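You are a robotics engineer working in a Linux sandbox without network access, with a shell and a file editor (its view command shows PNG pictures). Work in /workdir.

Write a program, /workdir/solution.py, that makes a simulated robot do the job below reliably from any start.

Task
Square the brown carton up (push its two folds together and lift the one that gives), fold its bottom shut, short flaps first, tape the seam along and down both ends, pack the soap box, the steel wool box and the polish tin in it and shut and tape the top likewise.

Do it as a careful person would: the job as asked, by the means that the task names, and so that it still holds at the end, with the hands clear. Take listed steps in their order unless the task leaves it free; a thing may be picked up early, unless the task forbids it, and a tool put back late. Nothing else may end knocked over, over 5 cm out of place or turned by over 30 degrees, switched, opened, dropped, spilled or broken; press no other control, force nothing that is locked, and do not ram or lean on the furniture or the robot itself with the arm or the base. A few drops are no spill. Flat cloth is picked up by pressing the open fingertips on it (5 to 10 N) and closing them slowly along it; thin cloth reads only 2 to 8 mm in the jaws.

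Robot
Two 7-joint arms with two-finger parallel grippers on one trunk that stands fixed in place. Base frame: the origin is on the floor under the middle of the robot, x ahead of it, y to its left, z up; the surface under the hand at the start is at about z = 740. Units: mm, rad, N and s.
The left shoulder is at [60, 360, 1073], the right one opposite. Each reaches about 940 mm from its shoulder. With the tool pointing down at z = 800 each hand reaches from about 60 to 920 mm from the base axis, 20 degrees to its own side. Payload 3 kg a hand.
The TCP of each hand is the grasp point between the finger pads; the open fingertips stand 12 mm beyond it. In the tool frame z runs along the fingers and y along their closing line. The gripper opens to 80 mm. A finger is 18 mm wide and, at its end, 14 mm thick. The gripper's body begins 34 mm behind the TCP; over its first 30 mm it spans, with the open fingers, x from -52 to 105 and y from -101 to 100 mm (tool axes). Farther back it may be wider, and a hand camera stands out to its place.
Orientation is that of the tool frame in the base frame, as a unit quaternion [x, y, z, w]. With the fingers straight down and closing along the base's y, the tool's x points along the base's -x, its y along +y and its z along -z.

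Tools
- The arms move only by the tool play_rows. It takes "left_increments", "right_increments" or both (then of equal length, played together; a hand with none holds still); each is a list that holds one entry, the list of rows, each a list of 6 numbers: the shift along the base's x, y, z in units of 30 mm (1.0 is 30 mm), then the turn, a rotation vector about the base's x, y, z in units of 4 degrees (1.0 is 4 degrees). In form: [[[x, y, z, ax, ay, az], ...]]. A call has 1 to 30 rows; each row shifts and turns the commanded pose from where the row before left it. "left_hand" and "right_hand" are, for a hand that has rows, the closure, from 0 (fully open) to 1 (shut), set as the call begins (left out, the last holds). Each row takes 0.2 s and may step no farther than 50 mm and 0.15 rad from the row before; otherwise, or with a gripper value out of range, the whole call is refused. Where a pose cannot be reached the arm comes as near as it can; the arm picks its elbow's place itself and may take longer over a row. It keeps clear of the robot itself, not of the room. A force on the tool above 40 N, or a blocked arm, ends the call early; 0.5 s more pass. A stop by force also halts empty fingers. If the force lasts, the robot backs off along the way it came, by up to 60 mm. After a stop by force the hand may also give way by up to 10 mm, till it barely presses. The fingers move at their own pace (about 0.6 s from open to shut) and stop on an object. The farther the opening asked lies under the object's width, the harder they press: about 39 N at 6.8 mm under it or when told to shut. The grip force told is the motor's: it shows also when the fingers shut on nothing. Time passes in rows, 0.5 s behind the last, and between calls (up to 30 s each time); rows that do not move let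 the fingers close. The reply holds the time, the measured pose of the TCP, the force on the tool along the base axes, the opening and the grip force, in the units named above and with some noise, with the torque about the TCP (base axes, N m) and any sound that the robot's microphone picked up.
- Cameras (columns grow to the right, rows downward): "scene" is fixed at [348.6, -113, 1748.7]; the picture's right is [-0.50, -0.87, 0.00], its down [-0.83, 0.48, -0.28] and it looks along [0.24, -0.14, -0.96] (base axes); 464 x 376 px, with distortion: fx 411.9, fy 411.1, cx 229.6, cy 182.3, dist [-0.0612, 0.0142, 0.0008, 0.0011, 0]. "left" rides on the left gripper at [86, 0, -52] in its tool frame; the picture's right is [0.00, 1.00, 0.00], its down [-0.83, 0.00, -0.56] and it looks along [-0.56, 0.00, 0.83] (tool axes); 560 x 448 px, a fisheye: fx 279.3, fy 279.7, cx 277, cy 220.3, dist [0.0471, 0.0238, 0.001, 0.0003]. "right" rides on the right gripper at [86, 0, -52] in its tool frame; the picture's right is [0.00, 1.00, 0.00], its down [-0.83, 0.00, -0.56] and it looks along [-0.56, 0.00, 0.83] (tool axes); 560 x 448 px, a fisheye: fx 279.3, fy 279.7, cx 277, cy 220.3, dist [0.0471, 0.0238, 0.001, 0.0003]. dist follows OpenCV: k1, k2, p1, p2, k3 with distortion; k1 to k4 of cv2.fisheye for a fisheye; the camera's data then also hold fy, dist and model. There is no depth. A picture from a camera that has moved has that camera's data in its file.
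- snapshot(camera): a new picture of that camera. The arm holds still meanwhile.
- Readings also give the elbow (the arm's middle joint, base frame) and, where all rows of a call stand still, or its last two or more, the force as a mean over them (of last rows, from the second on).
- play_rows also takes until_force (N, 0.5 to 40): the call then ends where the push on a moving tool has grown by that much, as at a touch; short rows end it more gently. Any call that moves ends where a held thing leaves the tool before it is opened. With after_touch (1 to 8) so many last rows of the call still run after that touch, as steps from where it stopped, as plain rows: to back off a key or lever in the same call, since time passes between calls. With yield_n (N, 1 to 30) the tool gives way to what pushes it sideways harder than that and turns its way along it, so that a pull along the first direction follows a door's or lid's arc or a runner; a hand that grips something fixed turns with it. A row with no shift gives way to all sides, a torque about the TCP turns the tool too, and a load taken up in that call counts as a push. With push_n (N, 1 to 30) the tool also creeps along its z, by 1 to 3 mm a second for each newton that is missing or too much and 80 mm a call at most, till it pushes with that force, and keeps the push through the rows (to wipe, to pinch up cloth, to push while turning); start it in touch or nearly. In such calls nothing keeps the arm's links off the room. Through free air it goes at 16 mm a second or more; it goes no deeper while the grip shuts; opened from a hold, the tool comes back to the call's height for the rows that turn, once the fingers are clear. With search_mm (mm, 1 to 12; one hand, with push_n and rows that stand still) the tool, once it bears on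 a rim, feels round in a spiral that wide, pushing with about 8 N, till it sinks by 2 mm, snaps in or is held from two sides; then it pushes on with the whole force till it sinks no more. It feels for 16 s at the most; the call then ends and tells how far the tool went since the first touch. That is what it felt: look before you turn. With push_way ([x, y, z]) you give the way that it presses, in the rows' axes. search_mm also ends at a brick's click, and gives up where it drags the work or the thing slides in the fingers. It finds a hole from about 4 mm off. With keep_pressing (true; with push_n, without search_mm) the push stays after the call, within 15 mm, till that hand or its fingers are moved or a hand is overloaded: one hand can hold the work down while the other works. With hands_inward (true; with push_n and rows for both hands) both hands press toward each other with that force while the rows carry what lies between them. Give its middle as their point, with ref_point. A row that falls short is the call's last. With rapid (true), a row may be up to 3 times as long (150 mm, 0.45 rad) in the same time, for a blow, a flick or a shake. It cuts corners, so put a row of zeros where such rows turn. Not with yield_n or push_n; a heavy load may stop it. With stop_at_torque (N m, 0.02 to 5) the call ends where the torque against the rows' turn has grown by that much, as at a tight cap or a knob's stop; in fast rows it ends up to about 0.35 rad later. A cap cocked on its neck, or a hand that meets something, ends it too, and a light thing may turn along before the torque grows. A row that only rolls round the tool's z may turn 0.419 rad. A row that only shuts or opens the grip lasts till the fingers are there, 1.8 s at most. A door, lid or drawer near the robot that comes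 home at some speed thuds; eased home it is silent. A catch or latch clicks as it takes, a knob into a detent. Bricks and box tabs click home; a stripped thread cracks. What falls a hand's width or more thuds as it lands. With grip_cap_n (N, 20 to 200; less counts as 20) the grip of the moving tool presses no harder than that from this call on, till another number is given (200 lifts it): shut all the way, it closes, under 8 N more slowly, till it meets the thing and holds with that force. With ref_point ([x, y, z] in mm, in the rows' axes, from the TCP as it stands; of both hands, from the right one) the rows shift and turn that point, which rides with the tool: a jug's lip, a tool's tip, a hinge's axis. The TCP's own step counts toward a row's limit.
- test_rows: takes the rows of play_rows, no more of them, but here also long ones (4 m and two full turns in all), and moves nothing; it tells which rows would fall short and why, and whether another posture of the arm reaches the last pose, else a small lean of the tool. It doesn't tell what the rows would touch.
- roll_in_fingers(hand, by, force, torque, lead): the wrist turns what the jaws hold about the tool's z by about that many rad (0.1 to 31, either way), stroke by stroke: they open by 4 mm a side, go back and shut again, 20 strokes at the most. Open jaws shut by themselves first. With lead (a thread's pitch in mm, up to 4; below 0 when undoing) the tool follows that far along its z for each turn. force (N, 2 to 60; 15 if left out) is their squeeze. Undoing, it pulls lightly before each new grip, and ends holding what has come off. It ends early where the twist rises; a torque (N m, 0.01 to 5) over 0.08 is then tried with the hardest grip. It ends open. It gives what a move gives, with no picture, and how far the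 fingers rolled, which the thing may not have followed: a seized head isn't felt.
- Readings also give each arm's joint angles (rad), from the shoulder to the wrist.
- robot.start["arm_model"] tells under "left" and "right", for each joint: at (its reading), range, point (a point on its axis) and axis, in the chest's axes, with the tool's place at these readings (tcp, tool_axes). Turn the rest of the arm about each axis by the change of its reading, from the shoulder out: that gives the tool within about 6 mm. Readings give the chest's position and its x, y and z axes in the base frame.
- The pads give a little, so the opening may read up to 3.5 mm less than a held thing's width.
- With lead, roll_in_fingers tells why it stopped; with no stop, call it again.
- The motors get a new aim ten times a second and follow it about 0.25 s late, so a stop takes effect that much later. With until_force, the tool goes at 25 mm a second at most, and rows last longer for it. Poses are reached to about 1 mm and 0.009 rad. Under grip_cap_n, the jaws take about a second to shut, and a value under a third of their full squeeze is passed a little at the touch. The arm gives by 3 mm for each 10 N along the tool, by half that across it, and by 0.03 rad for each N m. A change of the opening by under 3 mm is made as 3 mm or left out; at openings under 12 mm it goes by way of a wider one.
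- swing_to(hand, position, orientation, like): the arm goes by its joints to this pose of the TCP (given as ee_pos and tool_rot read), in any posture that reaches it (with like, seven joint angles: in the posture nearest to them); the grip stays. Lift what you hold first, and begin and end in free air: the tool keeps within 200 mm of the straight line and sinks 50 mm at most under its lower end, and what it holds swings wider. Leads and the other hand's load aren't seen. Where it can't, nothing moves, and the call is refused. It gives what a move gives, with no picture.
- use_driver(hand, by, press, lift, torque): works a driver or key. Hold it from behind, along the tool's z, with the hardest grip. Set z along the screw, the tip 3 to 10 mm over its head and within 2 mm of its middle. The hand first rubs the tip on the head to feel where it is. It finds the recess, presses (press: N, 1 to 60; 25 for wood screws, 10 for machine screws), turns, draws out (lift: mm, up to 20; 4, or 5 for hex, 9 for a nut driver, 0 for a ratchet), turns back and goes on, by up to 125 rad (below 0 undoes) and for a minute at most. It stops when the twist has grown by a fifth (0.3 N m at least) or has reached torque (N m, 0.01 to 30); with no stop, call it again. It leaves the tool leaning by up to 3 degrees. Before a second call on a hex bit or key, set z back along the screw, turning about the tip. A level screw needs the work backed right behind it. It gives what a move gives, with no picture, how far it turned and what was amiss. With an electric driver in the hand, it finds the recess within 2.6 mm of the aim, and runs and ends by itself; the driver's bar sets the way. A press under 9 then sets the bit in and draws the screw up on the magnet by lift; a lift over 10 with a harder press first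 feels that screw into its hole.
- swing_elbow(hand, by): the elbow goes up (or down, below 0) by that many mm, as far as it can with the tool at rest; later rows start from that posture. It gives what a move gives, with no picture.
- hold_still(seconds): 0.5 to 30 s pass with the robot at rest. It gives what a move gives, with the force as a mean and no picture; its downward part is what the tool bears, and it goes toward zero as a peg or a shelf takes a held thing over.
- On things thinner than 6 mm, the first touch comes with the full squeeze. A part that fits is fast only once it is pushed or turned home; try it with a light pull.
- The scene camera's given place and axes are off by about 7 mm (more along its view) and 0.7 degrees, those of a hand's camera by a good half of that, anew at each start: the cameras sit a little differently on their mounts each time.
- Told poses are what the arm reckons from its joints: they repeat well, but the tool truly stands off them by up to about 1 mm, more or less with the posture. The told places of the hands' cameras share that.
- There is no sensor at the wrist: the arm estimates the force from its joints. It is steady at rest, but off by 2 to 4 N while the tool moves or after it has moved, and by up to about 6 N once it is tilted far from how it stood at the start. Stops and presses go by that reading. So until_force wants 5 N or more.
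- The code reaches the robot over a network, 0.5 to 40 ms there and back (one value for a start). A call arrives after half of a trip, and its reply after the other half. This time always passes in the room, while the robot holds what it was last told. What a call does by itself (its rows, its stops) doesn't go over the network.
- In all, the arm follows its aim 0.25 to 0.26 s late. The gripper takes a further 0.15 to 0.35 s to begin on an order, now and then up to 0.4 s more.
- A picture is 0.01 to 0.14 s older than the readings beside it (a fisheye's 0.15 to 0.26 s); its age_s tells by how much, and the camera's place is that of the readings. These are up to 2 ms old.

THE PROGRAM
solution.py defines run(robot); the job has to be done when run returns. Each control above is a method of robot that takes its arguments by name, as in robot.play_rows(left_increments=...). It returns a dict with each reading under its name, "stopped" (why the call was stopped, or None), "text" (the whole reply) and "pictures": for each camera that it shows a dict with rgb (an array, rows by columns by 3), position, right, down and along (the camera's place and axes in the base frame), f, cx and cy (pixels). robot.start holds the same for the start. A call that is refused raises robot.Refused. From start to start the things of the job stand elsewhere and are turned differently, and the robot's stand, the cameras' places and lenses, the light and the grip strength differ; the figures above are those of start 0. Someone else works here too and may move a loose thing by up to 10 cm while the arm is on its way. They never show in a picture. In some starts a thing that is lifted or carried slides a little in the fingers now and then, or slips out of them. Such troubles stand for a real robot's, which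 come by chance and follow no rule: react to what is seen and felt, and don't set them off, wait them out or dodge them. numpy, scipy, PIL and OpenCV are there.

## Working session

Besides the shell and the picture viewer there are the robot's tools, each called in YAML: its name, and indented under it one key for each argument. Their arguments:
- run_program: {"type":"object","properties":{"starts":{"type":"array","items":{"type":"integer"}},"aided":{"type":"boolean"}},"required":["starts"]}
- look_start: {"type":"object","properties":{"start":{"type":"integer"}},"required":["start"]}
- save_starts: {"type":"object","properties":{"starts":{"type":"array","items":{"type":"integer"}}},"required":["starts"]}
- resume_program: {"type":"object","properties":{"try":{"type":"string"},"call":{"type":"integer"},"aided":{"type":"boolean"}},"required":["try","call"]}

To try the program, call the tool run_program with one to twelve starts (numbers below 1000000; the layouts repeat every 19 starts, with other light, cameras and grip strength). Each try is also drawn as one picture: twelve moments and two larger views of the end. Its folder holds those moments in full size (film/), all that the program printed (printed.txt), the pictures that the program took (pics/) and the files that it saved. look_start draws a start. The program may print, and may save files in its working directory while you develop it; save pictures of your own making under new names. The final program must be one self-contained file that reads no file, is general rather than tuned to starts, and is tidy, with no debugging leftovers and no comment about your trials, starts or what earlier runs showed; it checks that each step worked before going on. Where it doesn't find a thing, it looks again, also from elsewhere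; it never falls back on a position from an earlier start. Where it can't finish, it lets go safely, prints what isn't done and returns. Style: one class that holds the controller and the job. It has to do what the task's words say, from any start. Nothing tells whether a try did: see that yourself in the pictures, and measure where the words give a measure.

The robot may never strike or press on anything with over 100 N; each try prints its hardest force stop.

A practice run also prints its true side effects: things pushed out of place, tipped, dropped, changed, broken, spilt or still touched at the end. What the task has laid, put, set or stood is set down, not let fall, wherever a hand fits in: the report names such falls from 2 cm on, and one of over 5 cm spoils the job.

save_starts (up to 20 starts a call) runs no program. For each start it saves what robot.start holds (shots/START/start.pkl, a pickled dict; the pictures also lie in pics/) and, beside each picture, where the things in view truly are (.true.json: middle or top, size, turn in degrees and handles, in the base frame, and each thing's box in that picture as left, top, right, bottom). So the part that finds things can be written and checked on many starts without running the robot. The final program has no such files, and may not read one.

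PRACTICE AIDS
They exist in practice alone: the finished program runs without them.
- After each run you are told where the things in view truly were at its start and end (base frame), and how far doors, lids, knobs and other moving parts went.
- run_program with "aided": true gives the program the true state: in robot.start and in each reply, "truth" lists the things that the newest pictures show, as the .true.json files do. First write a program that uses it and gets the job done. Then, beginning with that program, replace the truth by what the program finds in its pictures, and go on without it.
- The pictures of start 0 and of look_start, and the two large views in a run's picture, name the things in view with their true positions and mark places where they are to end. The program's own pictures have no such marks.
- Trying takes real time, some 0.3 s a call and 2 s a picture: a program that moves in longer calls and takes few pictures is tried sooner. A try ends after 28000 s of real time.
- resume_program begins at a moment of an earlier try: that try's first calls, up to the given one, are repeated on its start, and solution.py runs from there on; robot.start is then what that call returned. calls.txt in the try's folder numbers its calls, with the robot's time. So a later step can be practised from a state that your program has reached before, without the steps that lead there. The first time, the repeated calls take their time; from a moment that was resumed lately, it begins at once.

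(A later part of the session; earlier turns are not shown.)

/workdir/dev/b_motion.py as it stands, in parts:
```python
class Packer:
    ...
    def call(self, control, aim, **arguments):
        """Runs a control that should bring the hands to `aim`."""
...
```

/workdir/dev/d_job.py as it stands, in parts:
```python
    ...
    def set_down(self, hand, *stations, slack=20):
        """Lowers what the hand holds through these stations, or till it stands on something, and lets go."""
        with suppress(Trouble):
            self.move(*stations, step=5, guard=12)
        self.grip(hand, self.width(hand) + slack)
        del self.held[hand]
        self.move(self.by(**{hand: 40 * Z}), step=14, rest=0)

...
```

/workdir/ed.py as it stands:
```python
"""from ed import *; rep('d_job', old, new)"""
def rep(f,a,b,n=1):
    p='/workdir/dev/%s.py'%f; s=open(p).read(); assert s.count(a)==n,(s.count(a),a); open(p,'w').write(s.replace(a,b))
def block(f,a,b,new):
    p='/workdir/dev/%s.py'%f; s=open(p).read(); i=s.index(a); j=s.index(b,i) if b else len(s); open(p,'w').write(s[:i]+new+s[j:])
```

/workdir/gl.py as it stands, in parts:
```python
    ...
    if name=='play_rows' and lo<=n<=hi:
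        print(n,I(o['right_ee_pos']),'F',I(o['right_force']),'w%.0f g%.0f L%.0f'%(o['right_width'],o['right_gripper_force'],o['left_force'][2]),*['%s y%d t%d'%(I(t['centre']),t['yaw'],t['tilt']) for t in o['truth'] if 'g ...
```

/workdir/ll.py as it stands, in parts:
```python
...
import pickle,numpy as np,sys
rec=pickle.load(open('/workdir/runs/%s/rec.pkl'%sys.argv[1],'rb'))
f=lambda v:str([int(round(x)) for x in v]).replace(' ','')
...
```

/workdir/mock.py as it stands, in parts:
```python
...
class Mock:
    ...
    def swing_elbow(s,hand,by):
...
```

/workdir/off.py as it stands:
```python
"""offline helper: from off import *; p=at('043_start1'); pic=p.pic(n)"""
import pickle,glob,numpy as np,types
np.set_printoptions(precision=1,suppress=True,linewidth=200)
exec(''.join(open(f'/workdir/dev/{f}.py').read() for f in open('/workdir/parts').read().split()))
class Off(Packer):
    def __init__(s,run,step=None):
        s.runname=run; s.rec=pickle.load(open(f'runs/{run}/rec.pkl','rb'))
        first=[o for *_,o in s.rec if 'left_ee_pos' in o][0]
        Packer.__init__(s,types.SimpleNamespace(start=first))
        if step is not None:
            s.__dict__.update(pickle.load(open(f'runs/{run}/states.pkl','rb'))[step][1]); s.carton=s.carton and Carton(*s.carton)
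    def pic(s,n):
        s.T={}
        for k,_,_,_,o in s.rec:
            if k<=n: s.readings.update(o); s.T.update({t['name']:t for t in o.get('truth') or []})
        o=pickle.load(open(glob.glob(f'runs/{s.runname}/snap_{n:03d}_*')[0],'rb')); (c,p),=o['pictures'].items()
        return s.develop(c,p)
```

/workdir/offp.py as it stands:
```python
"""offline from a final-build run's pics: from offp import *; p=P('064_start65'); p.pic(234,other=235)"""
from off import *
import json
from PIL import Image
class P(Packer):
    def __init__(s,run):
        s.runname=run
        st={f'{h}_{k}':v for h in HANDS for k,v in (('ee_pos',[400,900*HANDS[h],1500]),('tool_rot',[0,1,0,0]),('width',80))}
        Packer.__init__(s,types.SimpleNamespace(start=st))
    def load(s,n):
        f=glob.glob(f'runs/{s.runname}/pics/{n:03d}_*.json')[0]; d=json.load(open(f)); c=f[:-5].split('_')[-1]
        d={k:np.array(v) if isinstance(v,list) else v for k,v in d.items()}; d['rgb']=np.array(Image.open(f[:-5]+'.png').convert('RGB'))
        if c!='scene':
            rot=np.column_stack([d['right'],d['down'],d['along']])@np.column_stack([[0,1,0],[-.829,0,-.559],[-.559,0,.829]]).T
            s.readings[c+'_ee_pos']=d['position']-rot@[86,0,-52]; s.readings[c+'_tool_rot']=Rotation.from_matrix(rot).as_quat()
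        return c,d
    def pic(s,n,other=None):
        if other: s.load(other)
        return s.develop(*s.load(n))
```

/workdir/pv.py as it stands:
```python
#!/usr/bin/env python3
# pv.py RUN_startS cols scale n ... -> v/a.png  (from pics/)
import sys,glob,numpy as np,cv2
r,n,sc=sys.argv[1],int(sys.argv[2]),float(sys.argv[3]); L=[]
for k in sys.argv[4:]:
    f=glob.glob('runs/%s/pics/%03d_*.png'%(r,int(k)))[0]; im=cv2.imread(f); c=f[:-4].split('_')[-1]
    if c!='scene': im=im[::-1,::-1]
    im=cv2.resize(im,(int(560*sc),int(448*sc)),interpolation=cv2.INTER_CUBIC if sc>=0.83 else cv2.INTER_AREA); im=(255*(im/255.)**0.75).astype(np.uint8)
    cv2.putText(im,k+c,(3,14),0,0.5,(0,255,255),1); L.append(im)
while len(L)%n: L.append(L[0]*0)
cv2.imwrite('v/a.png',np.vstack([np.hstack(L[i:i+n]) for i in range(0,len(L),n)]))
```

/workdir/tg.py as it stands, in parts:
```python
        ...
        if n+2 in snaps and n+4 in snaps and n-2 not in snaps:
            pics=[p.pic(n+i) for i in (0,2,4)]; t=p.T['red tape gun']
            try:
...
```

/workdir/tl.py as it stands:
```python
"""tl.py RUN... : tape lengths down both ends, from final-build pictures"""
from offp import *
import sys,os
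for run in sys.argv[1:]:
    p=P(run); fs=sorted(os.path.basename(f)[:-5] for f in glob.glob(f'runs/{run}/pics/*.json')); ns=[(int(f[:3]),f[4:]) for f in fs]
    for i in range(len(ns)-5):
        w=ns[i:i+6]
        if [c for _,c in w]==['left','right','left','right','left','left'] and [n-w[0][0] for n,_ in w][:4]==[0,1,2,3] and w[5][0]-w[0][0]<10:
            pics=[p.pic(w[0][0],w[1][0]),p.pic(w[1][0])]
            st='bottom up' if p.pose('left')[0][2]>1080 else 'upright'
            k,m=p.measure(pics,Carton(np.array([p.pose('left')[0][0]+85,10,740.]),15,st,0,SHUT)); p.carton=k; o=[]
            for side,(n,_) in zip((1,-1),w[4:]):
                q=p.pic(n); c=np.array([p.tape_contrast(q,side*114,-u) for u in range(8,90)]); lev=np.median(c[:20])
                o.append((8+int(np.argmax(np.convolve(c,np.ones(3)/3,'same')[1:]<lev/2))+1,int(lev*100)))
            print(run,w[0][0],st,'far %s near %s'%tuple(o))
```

```bash
cd /workdir; ./chk 068; ./chk 069; ./chk 070
```

```text
# runs/068_start65
TROUBLE None
   note: right hand out of reach, approached as far as the arm can: row 1
   gun [ 334.4 -152.7  746.1] [93. 32. 20.] true [492.0, -117.0, 767.0] [[398.0, -132.0, 758.0]] 20.0 174
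   gun [ 368.6 -298.9  757.1] [97. 23. 10.] true [530.0, -276.0, 767.0] [[435.0, -283.0, 759.0]] 15.0 175
   gun [ 368.8 -299.8  757.2] [96. 26. 11.] true [530.0, -276.0, 767.0] [[435.0, -283.0, 759.0]] 15.0 175
   gun [ 447.1 -330.8  769.8] [100.  -0.   0.] true [598.0, -315.0, 769.0] [[504.0, -331.0, 769.0]] -1.0 0
DONE
# runs/069_start48
TROUBLE None
   note: right hand out of reach, approached as far as the arm can: row 1
   gun [ 457.1 -674.5  768.8] [87. 49.  0.] true [586.0, -586.0, 769.0] [[511.0, -644.0, 769.0]] 27.0 0
   gun [ 401.4 -353.4  768.2] [89. 45.  3.] true [529.0, -269.0, 769.0] [[454.0, -327.0, 769.0]] 27.0 0
DONE
# runs/070_start57
TROUBLE None
   note: right hand out of reach, approached as far as the arm can: row 1
   gun [726.5 126.1 787.8] [  -9. -100.    4.] true [711.0, -29.0, 768.0] [[732.0, 63.0, 765.0]] -92.0 178
TROUBLE stopped in row 30 (right hand): the force on the tool passed its limit at 40 N (the readings are from after the stop); the
   note: right hand out of reach, approached as far as the arm can: row 1
   gun [ 698.6 -222.3  780. ] [-64. -76.   8.] true [597.0, -343.0, 769.0] [[664.0, -277.0, 769.0]] -125.0 180
   gun [ 700.6 -222.2  778. ] [-62. -78.   9.] true [597.0, -343.0, 769.0] [[664.0, -277.0, 769.0]] -125.0 180
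   gun [ 328.  -331.1  772.1] [100.   0.  -0.] true [483.0, -313.0, 769.0] [[389.0, -330.0, 769.0]] 0.0 0
DONE
```

```bash
cd /workdir && cat > jl.py <<'E'
"""jl.py RUN from to : right joints"""
import pickle,numpy as np,sys
np.set_printoptions(precision=2,suppress=True,linewidth=200)
f=lambda v:str([int(round(x)) for x in v]).replace(' ','')
for n,tag,name,k,o in pickle.load(open('/workdir/runs/%s/rec.pkl'%sys.argv[1],'rb')):
    if int(sys.argv[2])<=n<=int(sys.argv[3]) and 'right_elbow' in o:
        g=[t for t in o.get('truth') or [] if t['name']=='red tape gun']
        print(n,name[:7],f(o['right_ee_pos']),'F',f(o['right_force']),'E',f(o['right_elbow']),np.array(o['right_joint angles']),g and f(g[0]['centre']) or '',(o['stopped'] or '')[11:17])
E
python3 jl.py 070_start57 366 369; python3 jl.py 070_start57 383 396; python3 - <<'E'
import pickle,glob,numpy as np
for r in sorted(glob.glob('/workdir/runs/0[67][089]_*/rec.pkl')):
    rec=[(o['right_elbow'][1],n) for n,_,_,_,o in pickle.load(open(r,'rb')) if 'right_elbow' in o]; print(r[14:-8],sorted(rec)[:4])
E
```

```text
366 play_ro [524,-195,1000] F [-1,-1,-2] E [249,-327,1337] [ 0.3   0.38 -0.29  1.9   0.81  1.81  0.16] [711,-29,768] 
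367 play_ro [530,-202,1029] F [0,-1,0] E [243,-332,1342] [ 0.28  0.36 -0.29  1.85  0.8   1.87  0.2 ] [711,-29,768] 
368 swing_e [530,-202,1029] F [0,-1,0] E [244,-332,1342] [ 0.28  0.36 -0.29  1.85  0.8   1.87  0.2 ] [711,-29,768] 
369 play_ro [530,-202,1070] F [1,-2,1] E [230,-337,1351] [ 0.27  0.3  -0.29  1.82  0.8   1.93  0.26] [711,-29,768] 
384 play_ro [707,-76,905] F [1,-1,1] E [323,-312,1260] [ 0.1   0.71  0.24  1.52  0.48  1.   -1.9 ] [711,-29,768] 
385 play_ro [708,-76,819] F [-1,-1,1] E [347,-305,1218] [ 0.13  0.86  0.23  1.5   0.5   0.9  -1.97] [711,-29,768] 
386 play_ro [708,-77,814] F [-1,-2,1] E [349,-305,1215] [ 0.12  0.87  0.23  1.49  0.5   0.9  -1.97] [713,-29,769] row 5 
387 play_ro [708,-78,814] F [-3,-2,6] E [349,-305,1214] [ 0.12  0.87  0.23  1.49  0.5   0.9  -1.97] [713,-29,769] 
388 play_ro [709,-313,814] F [-2,2,10] E [340,-397,1238] [-0.18  0.79  0.15  1.59  0.47  1.04 -2.27] [714,-261,770] 
389 play_ro [547,-387,814] F [0,-2,7] E [261,-415,1324] [-0.32  0.44  0.13  2.2   0.56  0.89 -2.54] [594,-345,769] row 30
391 play_ro [548,-387,814] F [0,-2,1] E [261,-415,1324] [-0.32  0.44  0.13  2.2   0.56  0.88 -2.54] [597,-343,769] 
392 play_ro [548,-387,814] F [0,-2,0] E [261,-415,1324] [-0.32  0.44  0.13  2.2   0.56  0.88 -2.54] [597,-343,769] 
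393 play_ro [549,-391,847] F [0,0,0] E [243,-411,1339] [-0.33  0.37  0.13  2.21  0.54  0.95 -2.51] [597,-343,769] 
394 swing_e [549,-392,847] F [0,0,-1] E [243,-411,1339] [-0.33  0.37  0.13  2.21  0.54  0.95 -2.51] [597,-343,769] 
395 play_ro [549,-392,1071] F [0,-2,1] E [141,-380,1389] [-0.35  0.    0.11  2.07  0.47  1.42 -2.3 ] [597,-343,769] 
396 play_ro [413,-300,1110] F [1,0,1] E [-65,-263,1359] [-0.41 -0.72  0.49  2.55  0.33  1.25 -0.83]  
060_start38 [(-374.9, 222), (-374.9, 223), (-374.9, 224), (-373.9, 220)]
068_start65 [(-411.2, 174), (-397.0, 173), (-396.0, 266), (-395.0, 268)]
069_start48 [(-426.1, 216), (-426.1, 217), (-417.0, 218), (-413.0, 172)]
070_start57 [(-466.9, 460), (-465.9, 459), (-454.9, 461), (-425.9, 458)]
```

```bash
cd /workdir && python3 - <<'E'
from ed import *
rep('d_job',"""            with suppress(Trouble):
                self.call(self.robot.swing_elbow, {}, hand=hand, by=200)
""","""            with suppress(self.robot.Refused):
                self.robot.swing_elbow(hand=hand, by=200)
""")
E
./rs - 0 99
```

```text
(no output)
```

run_program:
  starts: [67,68,69,70,71,72,73,74,75,84]
  aided: true

```text
start 67: the program ran to its end; ended at 795 s after 400 calls; force stops 0; side effects: none; picture: runs/071_start67/film.png
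truly, at the start (base frame, mm): brown carton middle [489.0, -182.0, 742.0], turned -96.0 degrees; soap box middle [697.0, 60.0, 757.0], turned -21.0 degrees; brown carton inside top [444.0, -178.0, 818.0], turned -96.0 degrees; steel wool box middle [422.0, 26.0, 760.0], turned 142.0 degrees; polish tin middle [509.0, 201.0, 756.0], turned -99.0 degrees; brown carton back top flap middle [562.0, -341.0, 751.0], turned to 0.0 degrees (shut 90.0, open 0.0); brown carton back wall middle [473.0, -332.0, 751.0], turned to 178.0 degrees (shut 90.0, open 0.0); brown carton front top flap middle [577.0, -191.0, 742.0], turned to 0.0 degrees (shut 90.0, open 0.0); brown carton left top flap middle [577.0, -156.0, 748.0], turned to 0.0 degrees (shut 90.0, open 0.0); red tape gun middle [574.0, -536.0, 769.0], turned 10.0 degrees; brown carton left wall middle [492.0, -148.0, 748.0], turned to 2.0 degrees (shut 90.0, open 0.0); brown carton back bottom flap middle [385.0, -323.0, 751.0], turned to 0.0 degrees (shut 90.0, open 0.0); brown carton left bottom flap middle [408.0, -139.0, 748.0], turned to 0.0 degrees (shut 90.0, open 0.0); brown carton front bottom flap middle [400.0, -173.0, 742.0], turned to 0.0 degrees (shut 90.0, open 0.0); carton leaflet middle [888.0, -168.0, 873.0], turned -95.0 degrees; orange cloth middle [763.0, 230.0, 766.0], its own corners [[837.0, 193.0, 743.0], [753.0, 278.0, 743.0], [665.0, 285.0, 743.0], [762.0, 106.0, 743.0]], 28% lying open
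truly, at the end (base frame, mm): brown carton middle [477.0, 82.0, 792.0], turned 15.0 degrees; brown carton left top flap middle [426.0, -11.0, 839.0], turned to 90.0 degrees (shut 90.0, open 0.0); brown carton front top flap middle [486.0, 45.0, 843.0], turned to 90.3 degrees (shut 90.0, open 0.0); brown carton back top flap middle [508.0, -29.0, 843.0], turned to 90.2 degrees (shut 90.0, open 0.0); brown carton left wall middle [389.0, -21.0, 792.0], turned to 89.4 degrees (shut 90.0, open 0.0); brown carton back wall middle [518.0, -66.0, 792.0], turned to 90.6 degrees (shut 90.0, open 0.0); brown carton right top flap middle [568.0, 27.0, 839.0], turned to 90.0 degrees (shut 90.0, open 0.0); brown carton right wall middle [605.0, 37.0, 792.0], turned to 89.4 degrees (shut 90.0, open 0.0); orange cloth middle [763.0, 230.0, 766.0], its own corners [[837.0, 193.0, 743.0], [753.0, 278.0, 743.0], [665.0, 285.0, 743.0], [762.0, 106.0, 743.0]], 28% lying open
truly, parts that move: brown carton back top flap turns from 90 (shut) to 0 (open) degrees: 0 at the start, -72.9 to 90.3 on the way, 90.2 at the end; brown carton back wall turns from 90 (shut) to 0 (open) degrees: 178 at the start, 45 to 178 on the way, 90.6 at the end; brown carton front top flap turns from 90 (shut) to 0 (open) degrees: 0 at the start, -72.8 to 90.3 on the way, 90.3 at the end; brown carton left top flap turns from 90 (shut) to 0 (open) degrees: 0 at the start, -4.9 to 130.9 on the way, 90 at the end; brown carton left wall turns from 90 (shut) to 0 (open) degrees: 2 at the start, 2 to 135 on the way, 89.4 at the end; brown carton back bottom flap turns from 90 (shut) to 0 (open) degrees: 0 at the start, 0 to 90.3 on the way, 90 at the end; brown carton left bottom flap turns from 90 (shut) to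 0 (open) degrees: 0 at the start, 0 to 140.9 on the way, 89.7 at the end; brown carton front bottom flap turns from 90 (shut) to 0 (open) degrees: 0 at the start, -1.9 to 90.3 on the way, 90 at the end

start 68: the program ran to its end; ended at 797 s after 402 calls; force stops 0; side effects: none; picture: runs/071_start68/film.png
truly, at the start (base frame, mm): brown carton middle [660.0, -5.0, 742.0], turned -90.0 degrees; soap box middle [705.0, 173.0, 757.0], turned 142.0 degrees; brown carton inside top [615.0, -5.0, 818.0], turned -90.0 degrees; steel wool box middle [642.0, 293.0, 760.0], turned 139.0 degrees; polish tin middle [545.0, 182.0, 756.0], turned 101.0 degrees; brown carton back bottom flap middle [571.0, -155.0, 751.0], turned to 0.0 degrees (shut 90.0, open 0.0); brown carton back wall middle [660.0, -155.0, 751.0], turned to 178.0 degrees (shut 90.0, open 0.0); brown carton front bottom flap middle [571.0, -5.0, 742.0], turned to 0.0 degrees (shut 90.0, open 0.0); brown carton left bottom flap middle [575.0, 30.0, 748.0], turned to 0.0 degrees (shut 90.0, open 0.0); brown carton back top flap middle [749.0, -155.0, 751.0], turned to 0.0 degrees (shut 90.0, open 0.0); brown carton left wall middle [660.0, 30.0, 748.0], turned to 2.0 degrees (shut 90.0, open 0.0); brown carton front top flap middle [749.0, -5.0, 742.0], turned to 0.0 degrees (shut 90.0, open 0.0); brown carton left top flap middle [745.0, 30.0, 748.0], turned to 0.0 degrees (shut 90.0, open 0.0); red tape gun middle [724.0, -386.0, 769.0], turned 10.0 degrees
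truly, at the end (base frame, mm): brown carton middle [560.0, 83.0, 792.0], turned 15.0 degrees; brown carton left top flap middle [509.0, -10.0, 839.0], turned to 90.0 degrees (shut 90.0, open 0.0); brown carton front top flap middle [570.0, 46.0, 843.0], turned to 90.3 degrees (shut 90.0, open 0.0); brown carton back top flap middle [591.0, -29.0, 843.0], turned to 90.2 degrees (shut 90.0, open 0.0); brown carton left wall middle [472.0, -20.0, 792.0], turned to 89.4 degrees (shut 90.0, open 0.0); brown carton back wall middle [601.0, -66.0, 792.0], turned to 90.6 degrees (shut 90.0, open 0.0); brown carton right top flap middle [652.0, 27.0, 839.0], turned to 90.0 degrees (shut 90.0, open 0.0); red tape gun middle [728.0, -384.0, 769.0], turned 11.0 degrees
truly, parts that move: brown carton back bottom flap turns from 90 (shut) to 0 (open) degrees: 0 at the start, 0 to 90.3 on the way, 90 at the end; brown carton back wall turns from 90 (shut) to 0 (open) degrees: 178 at the start, 45 to 178 on the way, 90.6 at the end; brown carton front bottom flap turns from 90 (shut) to 0 (open) degrees: 0 at the start, -2 to 90.3 on the way, 90 at the end; brown carton left bottom flap turns from 90 (shut) to 0 (open) degrees: 0 at the start, 0 to 143.8 on the way, 89.7 at the end; brown carton back top flap turns from 90 (shut) to 0 (open) degrees: 0 at the start, -72 to 90.3 on the way, 90.2 at the end; brown carton left wall turns from 90 (shut) to 0 (open) degrees: 2 at the start, 2 to 135 on the way, 89.4 at the end; brown carton front top flap turns from 90 (shut) to 0 (open) degrees: 0 at the start, -72.7 to 90.3 on the way, 90.3 at the end; brown carton left top flap turns from 90 (shut) to 0 (open) degrees: 0 at the start, -4.3 to 130.7 on the way, 90 at the end

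start 69: the program ran to its end; ended at 766 s after 382 calls; force stops 0; side effects: none; picture: runs/071_start69/film.png
truly, at the start (base frame, mm): brown carton middle [668.0, -170.0, 742.0], turned -93.0 degrees; soap box middle [764.0, 33.0, 757.0], turned -165.0 degrees; brown carton inside top [624.0, -168.0, 818.0], turned -93.0 degrees; steel wool box middle [670.0, 160.0, 760.0], turned 163.0 degrees; polish tin middle [538.0, 138.0, 756.0], turned 88.0 degrees; brown carton back bottom flap middle [572.0, -315.0, 751.0], turned to 0.0 degrees (shut 90.0, open 0.0); brown carton front bottom flap middle [580.0, -166.0, 742.0], turned to 0.0 degrees (shut 90.0, open 0.0); brown carton left bottom flap middle [585.0, -131.0, 748.0], turned to 0.0 degrees (shut 90.0, open 0.0); brown carton back wall middle [661.0, -320.0, 751.0], turned to 178.0 degrees (shut 90.0, open 0.0); brown carton left wall middle [670.0, -135.0, 748.0], turned to 2.0 degrees (shut 90.0, open 0.0); brown carton back top flap middle [750.0, -324.0, 751.0], turned to 0.0 degrees (shut 90.0, open 0.0); brown carton front top flap middle [757.0, -175.0, 742.0], turned to 0.0 degrees (shut 90.0, open 0.0); brown carton left top flap middle [755.0, -139.0, 748.0], turned to 0.0 degrees (shut 90.0, open 0.0); red tape gun middle [674.0, -536.0, 769.0], turned 10.0 degrees; orange cloth middle [863.0, 230.0, 766.0], its own corners [[937.0, 193.0, 743.0], [854.0, 277.0, 743.0], [766.0, 285.0, 743.0], [862.0, 106.0, 743.0]], 28% lying open
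truly, at the end (base frame, mm): brown carton middle [502.0, 82.0, 792.0], turned 16.0 degrees; brown carton left top flap middle [454.0, -12.0, 839.0], turned to 90.0 degrees (shut 90.0, open 0.0); brown carton front top flap middle [513.0, 45.0, 843.0], turned to 90.3 degrees (shut 90.0, open 0.0); brown carton back top flap middle [536.0, -28.0, 843.0], turned to 90.1 degrees (shut 90.0, open 0.0); brown carton left wall middle [417.0, -22.0, 792.0], turned to 89.3 degrees (shut 90.0, open 0.0); brown carton back wall middle [546.0, -65.0, 792.0], turned to 90.7 degrees (shut 90.0, open 0.0); brown carton right top flap middle [595.0, 29.0, 839.0], turned to 90.0 degrees (shut 90.0, open 0.0); brown carton right wall middle [632.0, 39.0, 792.0], turned to 89.3 degrees (shut 90.0, open 0.0)
truly, parts that move: brown carton back bottom flap turns from 90 (shut) to 0 (open) degrees: 0 at the start, 0 to 90.3 on the way, 90 at the end; brown carton front bottom flap turns from 90 (shut) to 0 (open) degrees: 0 at the start, -2 to 90.3 on the way, 90 at the end; brown carton left bottom flap turns from 90 (shut) to 0 (open) degrees: 0 at the start, 0 to 144.2 on the way, 89.7 at the end; brown carton back wall turns from 90 (shut) to 0 (open) degrees: 178 at the start, 45 to 178 on the way, 90.7 at the end; brown carton left wall turns from 90 (shut) to 0 (open) degrees: 2 at the start, 2 to 135 on the way, 89.3 at the end; brown carton back top flap turns from 90 (shut) to 0 (open) degrees: 0 at the start, -72.9 to 90.3 on the way, 90.1 at the end; brown carton front top flap turns from 90 (shut) to 0 (open) degrees: 0 at the start, -72.7 to 90.3 on the way, 90.3 at the end; brown carton left top flap turns from 90 (shut) to 0 (open) degrees: 0 at the start, -4.4 to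 131.5 on the way, 90 at the end

start 70: the program ran to its end; ended at 876 s after 457 calls; force stops 0; side effects: none; picture: runs/071_start70/film.png
truly, at the start (base frame, mm): brown carton middle [538.0, -71.0, 742.0], turned -108.0 degrees; soap box middle [742.0, 83.0, 757.0], turned -96.0 degrees; brown carton inside top [495.0, -57.0, 818.0], turned -108.0 degrees; steel wool box middle [578.0, 250.0, 760.0], turned -158.0 degrees; polish tin middle [550.0, 125.0, 756.0], turned 125.0 degrees; brown carton back top flap middle [577.0, -240.0, 751.0], turned to 0.0 degrees (shut 90.0, open 0.0); brown carton front top flap middle [622.0, -97.0, 742.0], turned to 0.0 degrees (shut 90.0, open 0.0); brown carton back wall middle [492.0, -213.0, 751.0], turned to 178.0 degrees (shut 90.0, open 0.0); brown carton left top flap middle [629.0, -63.0, 748.0], turned to 0.0 degrees (shut 90.0, open 0.0); brown carton left wall middle [548.0, -37.0, 748.0], turned to 2.0 degrees (shut 90.0, open 0.0); brown carton back bottom flap middle [408.0, -186.0, 751.0], turned to 0.0 degrees (shut 90.0, open 0.0); brown carton front bottom flap middle [453.0, -44.0, 742.0], turned to 0.0 degrees (shut 90.0, open 0.0); brown carton left bottom flap middle [467.0, -11.0, 748.0], turned to 0.0 degrees (shut 90.0, open 0.0); red tape gun middle [624.0, -436.0, 769.0], turned 10.0 degrees; carton leaflet middle [938.0, -50.0, 873.0], turned -82.0 degrees
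truly, at the end (base frame, mm): brown carton middle [476.0, 76.0, 792.0], turned 16.0 degrees; brown carton left top flap middle [426.0, -17.0, 839.0], turned to 90.0 degrees (shut 90.0, open 0.0); brown carton front top flap middle [486.0, 39.0, 843.0], turned to 90.3 degrees (shut 90.0, open 0.0); brown carton back top flap middle [508.0, -35.0, 843.0], turned to 90.2 degrees (shut 90.0, open 0.0); brown carton left wall middle [389.0, -28.0, 792.0], turned to 89.4 degrees (shut 90.0, open 0.0); brown carton back wall middle [518.0, -71.0, 792.0], turned to 90.6 degrees (shut 90.0, open 0.0); brown carton right top flap middle [568.0, 22.0, 839.0], turned to 90.0 degrees (shut 90.0, open 0.0); brown carton right wall middle [605.0, 32.0, 792.0], turned to 89.4 degrees (shut 90.0, open 0.0)
truly, parts that move: brown carton back top flap turns from 90 (shut) to 0 (open) degrees: 0 at the start, -72.7 to 90.3 on the way, 90.2 at the end; brown carton front top flap turns from 90 (shut) to 0 (open) degrees: 0 at the start, -73.2 to 90.3 on the way, 90.3 at the end; brown carton back wall turns from 90 (shut) to 0 (open) degrees: 178 at the start, 45 to 178 on the way, 90.6 at the end; brown carton left top flap turns from 90 (shut) to 0 (open) degrees: 0 at the start, -5.5 to 130.3 on the way, 90 at the end; brown carton left wall turns from 90 (shut) to 0 (open) degrees: 2 at the start, 2 to 135 on the way, 89.4 at the end; brown carton back bottom flap turns from 90 (shut) to 0 (open) degrees: 0 at the start, 0 to 90.3 on the way, 90.1 at the end; brown carton front bottom flap turns from 90 (shut) to 0 (open) degrees: 0 at the start, -1.9 to 90.3 on the way, 90 at the end; brown carton left bottom flap turns from 90 (shut) to 0 (open) degrees: 0 at the start, 0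 to 143.3 on the way, 89.7 at the end

start 71: the program ran to its end; ended at 780 s after 382 calls; force stops 0; side effects: none; picture: runs/071_start71/film.png
truly, at the start (base frame, mm): brown carton middle [560.0, -55.0, 742.0], turned -90.0 degrees; soap box middle [726.0, 125.0, 757.0], turned 179.0 degrees; brown carton inside top [515.0, -55.0, 818.0], turned -90.0 degrees; steel wool box middle [590.0, 234.0, 760.0], turned -121.0 degrees; polish tin middle [598.0, 101.0, 756.0], turned -130.0 degrees; brown carton back bottom flap middle [471.0, -205.0, 751.0], turned to 0.0 degrees (shut 90.0, open 0.0); brown carton back wall middle [560.0, -205.0, 751.0], turned to 178.0 degrees (shut 90.0, open 0.0); brown carton front bottom flap middle [471.0, -55.0, 742.0], turned to 0.0 degrees (shut 90.0, open 0.0); brown carton left bottom flap middle [475.0, -20.0, 748.0], turned to 0.0 degrees (shut 90.0, open 0.0); brown carton back top flap middle [649.0, -205.0, 751.0], turned to 0.0 degrees (shut 90.0, open 0.0); brown carton left wall middle [560.0, -20.0, 748.0], turned to 2.0 degrees (shut 90.0, open 0.0); brown carton front top flap middle [649.0, -55.0, 742.0], turned to 0.0 degrees (shut 90.0, open 0.0); brown carton left top flap middle [645.0, -20.0, 748.0], turned to 0.0 degrees (shut 90.0, open 0.0); orange cloth middle [813.0, 330.0, 766.0], its own corners [[887.0, 293.0, 743.0], [803.0, 378.0, 743.0], [715.0, 385.0, 743.0], [812.0, 206.0, 743.0]], 28% lying open; red tape gun middle [624.0, -436.0, 769.0], turned 10.0 degrees; carton leaflet middle [889.0, -130.0, 873.0], turned -90.0 degrees
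truly, at the end (base frame, mm): brown carton middle [473.0, 83.0, 792.0], turned 16.0 degrees; brown carton left top flap middle [424.0, -11.0, 839.0], turned to 90.0 degrees (shut 90.0, open 0.0); brown carton front top flap middle [484.0, 46.0, 843.0], turned to 90.3 degrees (shut 90.0, open 0.0); brown carton back top flap middle [507.0, -28.0, 843.0], turned to 90.2 degrees (shut 90.0, open 0.0); brown carton left wall middle [388.0, -22.0, 792.0], turned to 89.2 degrees (shut 90.0, open 0.0); brown carton back wall middle [517.0, -65.0, 792.0], turned to 90.8 degrees (shut 90.0, open 0.0); brown carton right top flap middle [566.0, 29.0, 839.0], turned to 90.0 degrees (shut 90.0, open 0.0); brown carton right wall middle [603.0, 40.0, 792.0], turned to 89.2 degrees (shut 90.0, open 0.0)
truly, parts that move: brown carton back bottom flap turns from 90 (shut) to 0 (open) degrees: 0 at the start, 0 to 90.3 on the way, 90 at the end; brown carton back wall turns from 90 (shut) to 0 (open) degrees: 178 at the start, 45 to 178 on the way, 90.8 at the end; brown carton front bottom flap turns from 90 (shut) to 0 (open) degrees: 0 at the start, -1.9 to 90.3 on the way, 90 at the end; brown carton left bottom flap turns from 90 (shut) to 0 (open) degrees: 0 at the start, 0 to 141.9 on the way, 89.7 at the end; brown carton back top flap turns from 90 (shut) to 0 (open) degrees: 0 at the start, -72.5 to 90.3 on the way, 90.2 at the end; brown carton left wall turns from 90 (shut) to 0 (open) degrees: 2 at the start, 2 to 135 on the way, 89.2 at the end; brown carton front top flap turns from 90 (shut) to 0 (open) degrees: 0 at the start, -73.2 to 90.3 on the way, 90.3 at the end; brown carton left top flap turns from 90 (shut) to 0 (open) degrees: 0 at the start, -4.4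 to 132.6 on the way, 90 at the end

start 72: the program ran to its end; ended at 1068 s after 579 calls; force stops 0; side effects: none; picture: runs/071_start72/film.png
truly, at the start (base frame, mm): brown carton middle [527.0, -139.0, 742.0], turned -96.0 degrees; soap box middle [700.0, 51.0, 757.0], turned -154.0 degrees; brown carton inside top [483.0, -134.0, 818.0], turned -96.0 degrees; steel wool box middle [581.0, 59.0, 760.0], turned -95.0 degrees; polish tin middle [496.0, 76.0, 756.0], turned -159.0 degrees; brown carton back top flap middle [599.0, -298.0, 751.0], turned to 0.0 degrees (shut 90.0, open 0.0); brown carton back wall middle [511.0, -288.0, 751.0], turned to 178.0 degrees (shut 90.0, open 0.0); brown carton back bottom flap middle [422.0, -278.0, 751.0], turned to 0.0 degrees (shut 90.0, open 0.0); red tape gun middle [624.0, -536.0, 769.0], turned 10.0 degrees; brown carton front top flap middle [616.0, -149.0, 742.0], turned to 0.0 degrees (shut 90.0, open 0.0); brown carton left top flap middle [616.0, -114.0, 748.0], turned to 0.0 degrees (shut 90.0, open 0.0); brown carton left wall middle [531.0, -104.0, 748.0], turned to 2.0 degrees (shut 90.0, open 0.0); brown carton front bottom flap middle [439.0, -129.0, 742.0], turned to 0.0 degrees (shut 90.0, open 0.0); brown carton left bottom flap middle [447.0, -95.0, 748.0], turned to 0.0 degrees (shut 90.0, open 0.0); orange cloth middle [813.0, 230.0, 766.0], its own corners [[887.0, 193.0, 743.0], [804.0, 277.0, 743.0], [716.0, 285.0, 743.0], [812.0, 106.0, 743.0]], 28% lying open; carton leaflet middle [954.0, -161.0, 873.0], turned -86.0 degrees
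truly, at the end (base frame, mm): brown carton middle [480.0, 81.0, 792.0], turned 15.0 degrees; brown carton left top flap middle [429.0, -12.0, 839.0], turned to 90.0 degrees (shut 90.0, open 0.0); brown carton front top flap middle [490.0, 44.0, 843.0], turned to 90.3 degrees (shut 90.0, open 0.0); brown carton back top flap middle [511.0, -30.0, 843.0], turned to 90.2 degrees (shut 90.0, open 0.0); brown carton left wall middle [392.0, -22.0, 792.0], turned to 89.4 degrees (shut 90.0, open 0.0); brown carton back wall middle [521.0, -67.0, 792.0], turned to 90.6 degrees (shut 90.0, open 0.0); brown carton right top flap middle [572.0, 26.0, 839.0], turned to 90.0 degrees (shut 90.0, open 0.0); brown carton right wall middle [609.0, 36.0, 792.0], turned to 89.4 degrees (shut 90.0, open 0.0)
truly, parts that move: brown carton back top flap turns from 90 (shut) to 0 (open) degrees: 0 at the start, -72.6 to 90.3 on the way, 90.2 at the end; brown carton back wall turns from 90 (shut) to 0 (open) degrees: 178 at the start, 45 to 178 on the way, 90.6 at the end; brown carton back bottom flap turns from 90 (shut) to 0 (open) degrees: 0 at the start, 0 to 90.3 on the way, 90 at the end; brown carton front top flap turns from 90 (shut) to 0 (open) degrees: 0 at the start, -73.2 to 90.3 on the way, 90.3 at the end; brown carton left top flap turns from 90 (shut) to 0 (open) degrees: 0 at the start, -3.7 to 131.1 on the way, 90 at the end; brown carton left wall turns from 90 (shut) to 0 (open) degrees: 2 at the start, 2 to 135 on the way, 89.4 at the end; brown carton front bottom flap turns from 90 (shut) to 0 (open) degrees: 0 at the start, -2 to 90.3 on the way, 90 at the end; brown carton left bottom flap turns from 90 (shut) to 0 (open) degrees: 0 at the start, 0 to 144.1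 on the way, 89.7 at the end

start 73: the program ran to its end; ended at 761 s after 390 calls; force stops 0; side effects: none; picture: runs/071_start73/film.png
truly, at the start (base frame, mm): brown carton middle [573.0, -100.0, 742.0], turned -72.0 degrees; soap box middle [770.0, 69.0, 757.0], turned 161.0 degrees; brown carton inside top [531.0, -114.0, 818.0], turned -72.0 degrees; steel wool box middle [635.0, 197.0, 760.0], turned 155.0 degrees; polish tin middle [564.0, 92.0, 756.0], turned -18.0 degrees; brown carton back bottom flap middle [534.0, -270.0, 751.0], turned to 0.0 degrees (shut 90.0, open 0.0); brown carton back wall middle [618.0, -243.0, 751.0], turned to 178.0 degrees (shut 90.0, open 0.0); brown carton front bottom flap middle [489.0, -127.0, 742.0], turned to 0.0 degrees (shut 90.0, open 0.0); brown carton left bottom flap middle [482.0, -92.0, 748.0], turned to 0.0 degrees (shut 90.0, open 0.0); brown carton left wall middle [563.0, -67.0, 748.0], turned to 2.0 degrees (shut 90.0, open 0.0); brown carton back top flap middle [703.0, -216.0, 751.0], turned to 0.0 degrees (shut 90.0, open 0.0); brown carton front top flap middle [658.0, -73.0, 742.0], turned to 0.0 degrees (shut 90.0, open 0.0); red tape gun middle [624.0, -436.0, 769.0], turned 10.0 degrees; brown carton left top flap middle [644.0, -41.0, 748.0], turned to 0.0 degrees (shut 90.0, open 0.0); orange cloth middle [813.0, 330.0, 766.0], its own corners [[887.0, 293.0, 743.0], [804.0, 377.0, 743.0], [716.0, 385.0, 743.0], [812.0, 206.0, 743.0]], 28% lying open
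truly, at the end (base frame, mm): brown carton middle [476.0, 69.0, 792.0], turned 13.0 degrees; brown carton left top flap middle [422.0, -22.0, 839.0], turned to 90.0 degrees (shut 90.0, open 0.0); brown carton back top flap middle [503.0, -43.0, 843.0], turned to 90.2 degrees (shut 90.0, open 0.0); brown carton front top flap middle [485.0, 32.0, 843.0], turned to 90.3 degrees (shut 90.0, open 0.0); brown carton left wall middle [385.0, -31.0, 792.0], turned to 89.7 degrees (shut 90.0, open 0.0); brown carton back wall middle [512.0, -80.0, 792.0], turned to 90.3 degrees (shut 90.0, open 0.0); brown carton right top flap middle [566.0, 11.0, 839.0], turned to 90.0 degrees (shut 90.0, open 0.0); brown carton right wall middle [603.0, 20.0, 792.0], turned to 89.7 degrees (shut 90.0, open 0.0)
truly, parts that move: brown carton back bottom flap turns from 90 (shut) to 0 (open) degrees: 0 at the start, 0 to 90.3 on the way, 90 at the end; brown carton back wall turns from 90 (shut) to 0 (open) degrees: 178 at the start, 45 to 178 on the way, 90.3 at the end; brown carton front bottom flap turns from 90 (shut) to 0 (open) degrees: 0 at the start, -1.9 to 90.3 on the way, 90 at the end; brown carton left bottom flap turns from 90 (shut) to 0 (open) degrees: 0 at the start, 0 to 146.2 on the way, 89.7 at the end; brown carton left wall turns from 90 (shut) to 0 (open) degrees: 2 at the start, 2 to 135 on the way, 89.7 at the end; brown carton back top flap turns from 90 (shut) to 0 (open) degrees: 0 at the start, -73 to 90.3 on the way, 90.2 at the end; brown carton front top flap turns from 90 (shut) to 0 (open) degrees: 0 at the start, -73.7 to 90.3 on the way, 90.3 at the end; brown carton left top flap turns from 90 (shut) to 0 (open) degrees: 0 at the start, -3.6 to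 130.4 on the way, 90 at the end

start 74: the program ran to its end; ended at 805 s after 411 calls; force stops 0; side effects: none; picture: runs/071_start74/film.png
truly, at the start (base frame, mm): brown carton middle [593.0, -106.0, 742.0], turned -73.0 degrees; soap box middle [622.0, 86.0, 757.0], turned 14.0 degrees; brown carton inside top [550.0, -119.0, 818.0], turned -73.0 degrees; steel wool box middle [405.0, 131.0, 760.0], turned 96.0 degrees; polish tin middle [576.0, 188.0, 756.0], turned -86.0 degrees; brown carton back bottom flap middle [550.0, -275.0, 751.0], turned to 0.0 degrees (shut 90.0, open 0.0); brown carton front bottom flap middle [507.0, -131.0, 742.0], turned to 0.0 degrees (shut 90.0, open 0.0); brown carton left bottom flap middle [501.0, -97.0, 748.0], turned to 0.0 degrees (shut 90.0, open 0.0); brown carton back wall middle [636.0, -250.0, 751.0], turned to 178.0 degrees (shut 90.0, open 0.0); brown carton left wall middle [583.0, -72.0, 748.0], turned to 2.0 degrees (shut 90.0, open 0.0); brown carton back top flap middle [721.0, -224.0, 751.0], turned to 0.0 degrees (shut 90.0, open 0.0); brown carton front top flap middle [678.0, -81.0, 742.0], turned to 0.0 degrees (shut 90.0, open 0.0); brown carton left top flap middle [664.0, -48.0, 748.0], turned to 0.0 degrees (shut 90.0, open 0.0); orange cloth middle [763.0, 280.0, 766.0], its own corners [[837.0, 243.0, 743.0], [754.0, 327.0, 743.0], [666.0, 335.0, 743.0], [762.0, 156.0, 743.0]], 28% lying open; red tape gun middle [574.0, -486.0, 769.0], turned 10.0 degrees
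truly, at the end (base frame, mm): brown carton middle [476.0, 80.0, 792.0], turned 17.0 degrees; brown carton left top flap middle [428.0, -15.0, 839.0], turned to 90.0 degrees (shut 90.0, open 0.0); brown carton front top flap middle [487.0, 43.0, 843.0], turned to 90.3 degrees (shut 90.0, open 0.0); brown carton back top flap middle [510.0, -31.0, 843.0], turned to 90.2 degrees (shut 90.0, open 0.0); brown carton left wall middle [392.0, -26.0, 792.0], turned to 89.7 degrees (shut 90.0, open 0.0); brown carton back wall middle [521.0, -67.0, 792.0], turned to 90.3 degrees (shut 90.0, open 0.0); brown carton right top flap middle [569.0, 28.0, 839.0], turned to 90.0 degrees (shut 90.0, open 0.0)
truly, parts that move: brown carton back bottom flap turns from 90 (shut) to 0 (open) degrees: 0 at the start, 0 to 90.3 on the way, 90 at the end; brown carton front bottom flap turns from 90 (shut) to 0 (open) degrees: 0 at the start, -1.9 to 90.3 on the way, 90 at the end; brown carton left bottom flap turns from 90 (shut) to 0 (open) degrees: 0 at the start, 0 to 141.5 on the way, 89.7 at the end; brown carton back wall turns from 90 (shut) to 0 (open) degrees: 178 at the start, 45 to 178 on the way, 90.3 at the end; brown carton left wall turns from 90 (shut) to 0 (open) degrees: 2 at the start, 2 to 135 on the way, 89.7 at the end; brown carton back top flap turns from 90 (shut) to 0 (open) degrees: 0 at the start, -73.6 to 90.3 on the way, 90.2 at the end; brown carton front top flap turns from 90 (shut) to 0 (open) degrees: 0 at the start, -72.5 to 90.3 on the way, 90.3 at the end; brown carton left top flap turns from 90 (shut) to 0 (open) degrees: 0 at the start, -3.3 to 131.4 on the way, 90 at the end

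start 75: the program ran to its end; ended at 774 s after 383 calls; force stops 0; side effects: none; picture: runs/071_start75/film.png
truly, at the start (base frame, mm): brown carton middle [421.0, -221.0, 742.0], turned -76.0 degrees; soap box middle [525.0, 120.0, 757.0], turned -98.0 degrees; brown carton inside top [378.0, -232.0, 818.0], turned -76.0 degrees; steel wool box middle [493.0, -12.0, 760.0], turned -25.0 degrees; polish tin middle [337.0, 95.0, 756.0], turned 177.0 degrees; orange cloth middle [713.0, 230.0, 766.0], its own corners [[787.0, 193.0, 743.0], [703.0, 278.0, 743.0], [615.0, 285.0, 743.0], [712.0, 106.0, 743.0]], 28% lying open; brown carton back top flap middle [543.0, -346.0, 751.0], turned to 0.0 degrees (shut 90.0, open 0.0); brown carton back wall middle [457.0, -367.0, 751.0], turned to 178.0 degrees (shut 90.0, open 0.0); red tape gun middle [524.0, -536.0, 769.0], turned 10.0 degrees; brown carton front top flap middle [507.0, -200.0, 742.0], turned to 0.0 degrees (shut 90.0, open 0.0); brown carton back bottom flap middle [370.0, -388.0, 751.0], turned to 0.0 degrees (shut 90.0, open 0.0); brown carton left top flap middle [495.0, -167.0, 748.0], turned to 0.0 degrees (shut 90.0, open 0.0); carton leaflet middle [780.0, -136.0, 873.0], turned -85.0 degrees; brown carton left wall middle [413.0, -187.0, 748.0], turned to 2.0 degrees (shut 90.0, open 0.0); brown carton front bottom flap middle [335.0, -242.0, 742.0], turned to 0.0 degrees (shut 90.0, open 0.0); brown carton left bottom flap middle [330.0, -207.0, 748.0], turned to 0.0 degrees (shut 90.0, open 0.0)
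truly, at the end (base frame, mm): brown carton middle [479.0, 83.0, 792.0], turned 15.0 degrees; brown carton left top flap middle [429.0, -11.0, 839.0], turned to 90.0 degrees (shut 90.0, open 0.0); brown carton front top flap middle [489.0, 46.0, 843.0], turned to 90.3 degrees (shut 90.0, open 0.0); brown carton back top flap middle [511.0, -29.0, 843.0], turned to 90.2 degrees (shut 90.0, open 0.0); brown carton left wall middle [392.0, -21.0, 792.0], turned to 89.4 degrees (shut 90.0, open 0.0); brown carton back wall middle [521.0, -65.0, 792.0], turned to 90.6 degrees (shut 90.0, open 0.0); brown carton right top flap middle [571.0, 28.0, 839.0], turned to 90.0 degrees (shut 90.0, open 0.0); orange cloth middle [713.0, 230.0, 766.0], its own corners [[787.0, 193.0, 743.0], [703.0, 278.0, 743.0], [615.0, 285.0, 743.0], [712.0, 106.0, 743.0]], 28% lying open; carton leaflet middle [780.0, -136.0, 873.0], turned -85.0 degrees
truly, parts that move: brown carton back top flap turns from 90 (shut) to 0 (open) degrees: 0 at the start, -73.8 to 90.3 on the way, 90.2 at the end; brown carton back wall turns from 90 (shut) to 0 (open) degrees: 178 at the start, 45 to 178 on the way, 90.6 at the end; brown carton front top flap turns from 90 (shut) to 0 (open) degrees: 0 at the start, -73.2 to 90.3 on the way, 90.3 at the end; brown carton back bottom flap turns from 90 (shut) to 0 (open) degrees: 0 at the start, 0 to 90.3 on the way, 90 at the end; brown carton left top flap turns from 90 (shut) to 0 (open) degrees: 0 at the start, -5.3 to 133.2 on the way, 90 at the end; brown carton left wall turns from 90 (shut) to 0 (open) degrees: 2 at the start, 2 to 135 on the way, 89.4 at the end; brown carton front bottom flap turns from 90 (shut) to 0 (open) degrees: 0 at the start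, -1.9 to 90.3 on the way, 90 at the end; brown carton left bottom flap turns from 90 (shut) to 0 (open) degrees: 0 at the start, 0 to 141.6 on the way, 89.7 at the end

start 84: the program ran to its end; ended at 753 s after 381 calls; force stops 0; side effects: none; picture: runs/071_start84/film.png
truly, at the start (base frame, mm): brown carton middle [634.0, -38.0, 742.0], turned -107.0 degrees; soap box middle [743.0, 171.0, 757.0], turned 71.0 degrees; brown carton inside top [592.0, -24.0, 818.0], turned -107.0 degrees; steel wool box middle [650.0, 286.0, 760.0], turned 14.0 degrees; polish tin middle [490.0, 176.0, 756.0], turned 151.0 degrees; brown carton back top flap middle [674.0, -207.0, 751.0], turned to 0.0 degrees (shut 90.0, open 0.0); brown carton back wall middle [589.0, -181.0, 751.0], turned to 178.0 degrees (shut 90.0, open 0.0); brown carton front top flap middle [719.0, -64.0, 742.0], turned to 0.0 degrees (shut 90.0, open 0.0); brown carton left top flap middle [726.0, -30.0, 748.0], turned to 0.0 degrees (shut 90.0, open 0.0); brown carton left wall middle [645.0, -4.0, 748.0], turned to 2.0 degrees (shut 90.0, open 0.0); brown carton back bottom flap middle [505.0, -154.0, 751.0], turned to 0.0 degrees (shut 90.0, open 0.0); brown carton left bottom flap middle [564.0, 21.0, 748.0], turned to 0.0 degrees (shut 90.0, open 0.0); brown carton front bottom flap middle [550.0, -11.0, 742.0], turned to 0.0 degrees (shut 90.0, open 0.0); red tape gun middle [674.0, -386.0, 769.0], turned 10.0 degrees; orange cloth middle [863.0, 380.0, 766.0], its own corners [[937.0, 343.0, 743.0], [854.0, 427.0, 743.0], [766.0, 435.0, 743.0], [862.0, 256.0, 743.0]], 28% lying open; carton leaflet middle [1005.0, -51.0, 873.0], turned -77.0 degrees
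truly, at the end (base frame, mm): brown carton middle [510.0, 79.0, 792.0], turned 16.0 degrees; brown carton left top flap middle [462.0, -15.0, 839.0], turned to 90.0 degrees (shut 90.0, open 0.0); brown carton front top flap middle [521.0, 42.0, 843.0], turned to 90.3 degrees (shut 90.0, open 0.0); brown carton back top flap middle [544.0, -32.0, 843.0], turned to 90.2 degrees (shut 90.0, open 0.0); brown carton left wall middle [425.0, -27.0, 792.0], turned to 89.4 degrees (shut 90.0, open 0.0); brown carton back wall middle [555.0, -68.0, 792.0], turned to 90.6 degrees (shut 90.0, open 0.0); brown carton right top flap middle [603.0, 26.0, 839.0], turned to 90.0 degrees (shut 90.0, open 0.0); brown carton right wall middle [640.0, 37.0, 792.0], turned to 89.4 degrees (shut 90.0, open 0.0); red tape gun middle [677.0, -385.0, 769.0], turned 12.0 degrees
truly, parts that move: brown carton back top flap turns from 90 (shut) to 0 (open) degrees: 0 at the start, -72.8 to 90.3 on the way, 90.2 at the end; brown carton back wall turns from 90 (shut) to 0 (open) degrees: 178 at the start, 45 to 178 on the way, 90.6 at the end; brown carton front top flap turns from 90 (shut) to 0 (open) degrees: 0 at the start, -72.6 to 90.3 on the way, 90.3 at the end; brown carton left top flap turns from 90 (shut) to 0 (open) degrees: 0 at the start, -4.8 to 130.9 on the way, 90 at the end; brown carton left wall turns from 90 (shut) to 0 (open) degrees: 2 at the start, 2 to 135 on the way, 89.4 at the end; brown carton back bottom flap turns from 90 (shut) to 0 (open) degrees: 0 at the start, 0 to 90.3 on the way, 90 at the end; brown carton left bottom flap turns from 90 (shut) to 0 (open) degrees: 0 at the start, 0 to 141.7 on the way, 89.7 at the end; brown carton front bottom flap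 turns from 90 (shut) to 0 (open) degrees: 0 at the start, -2 to 90.3 on the way, 90 at the end
```

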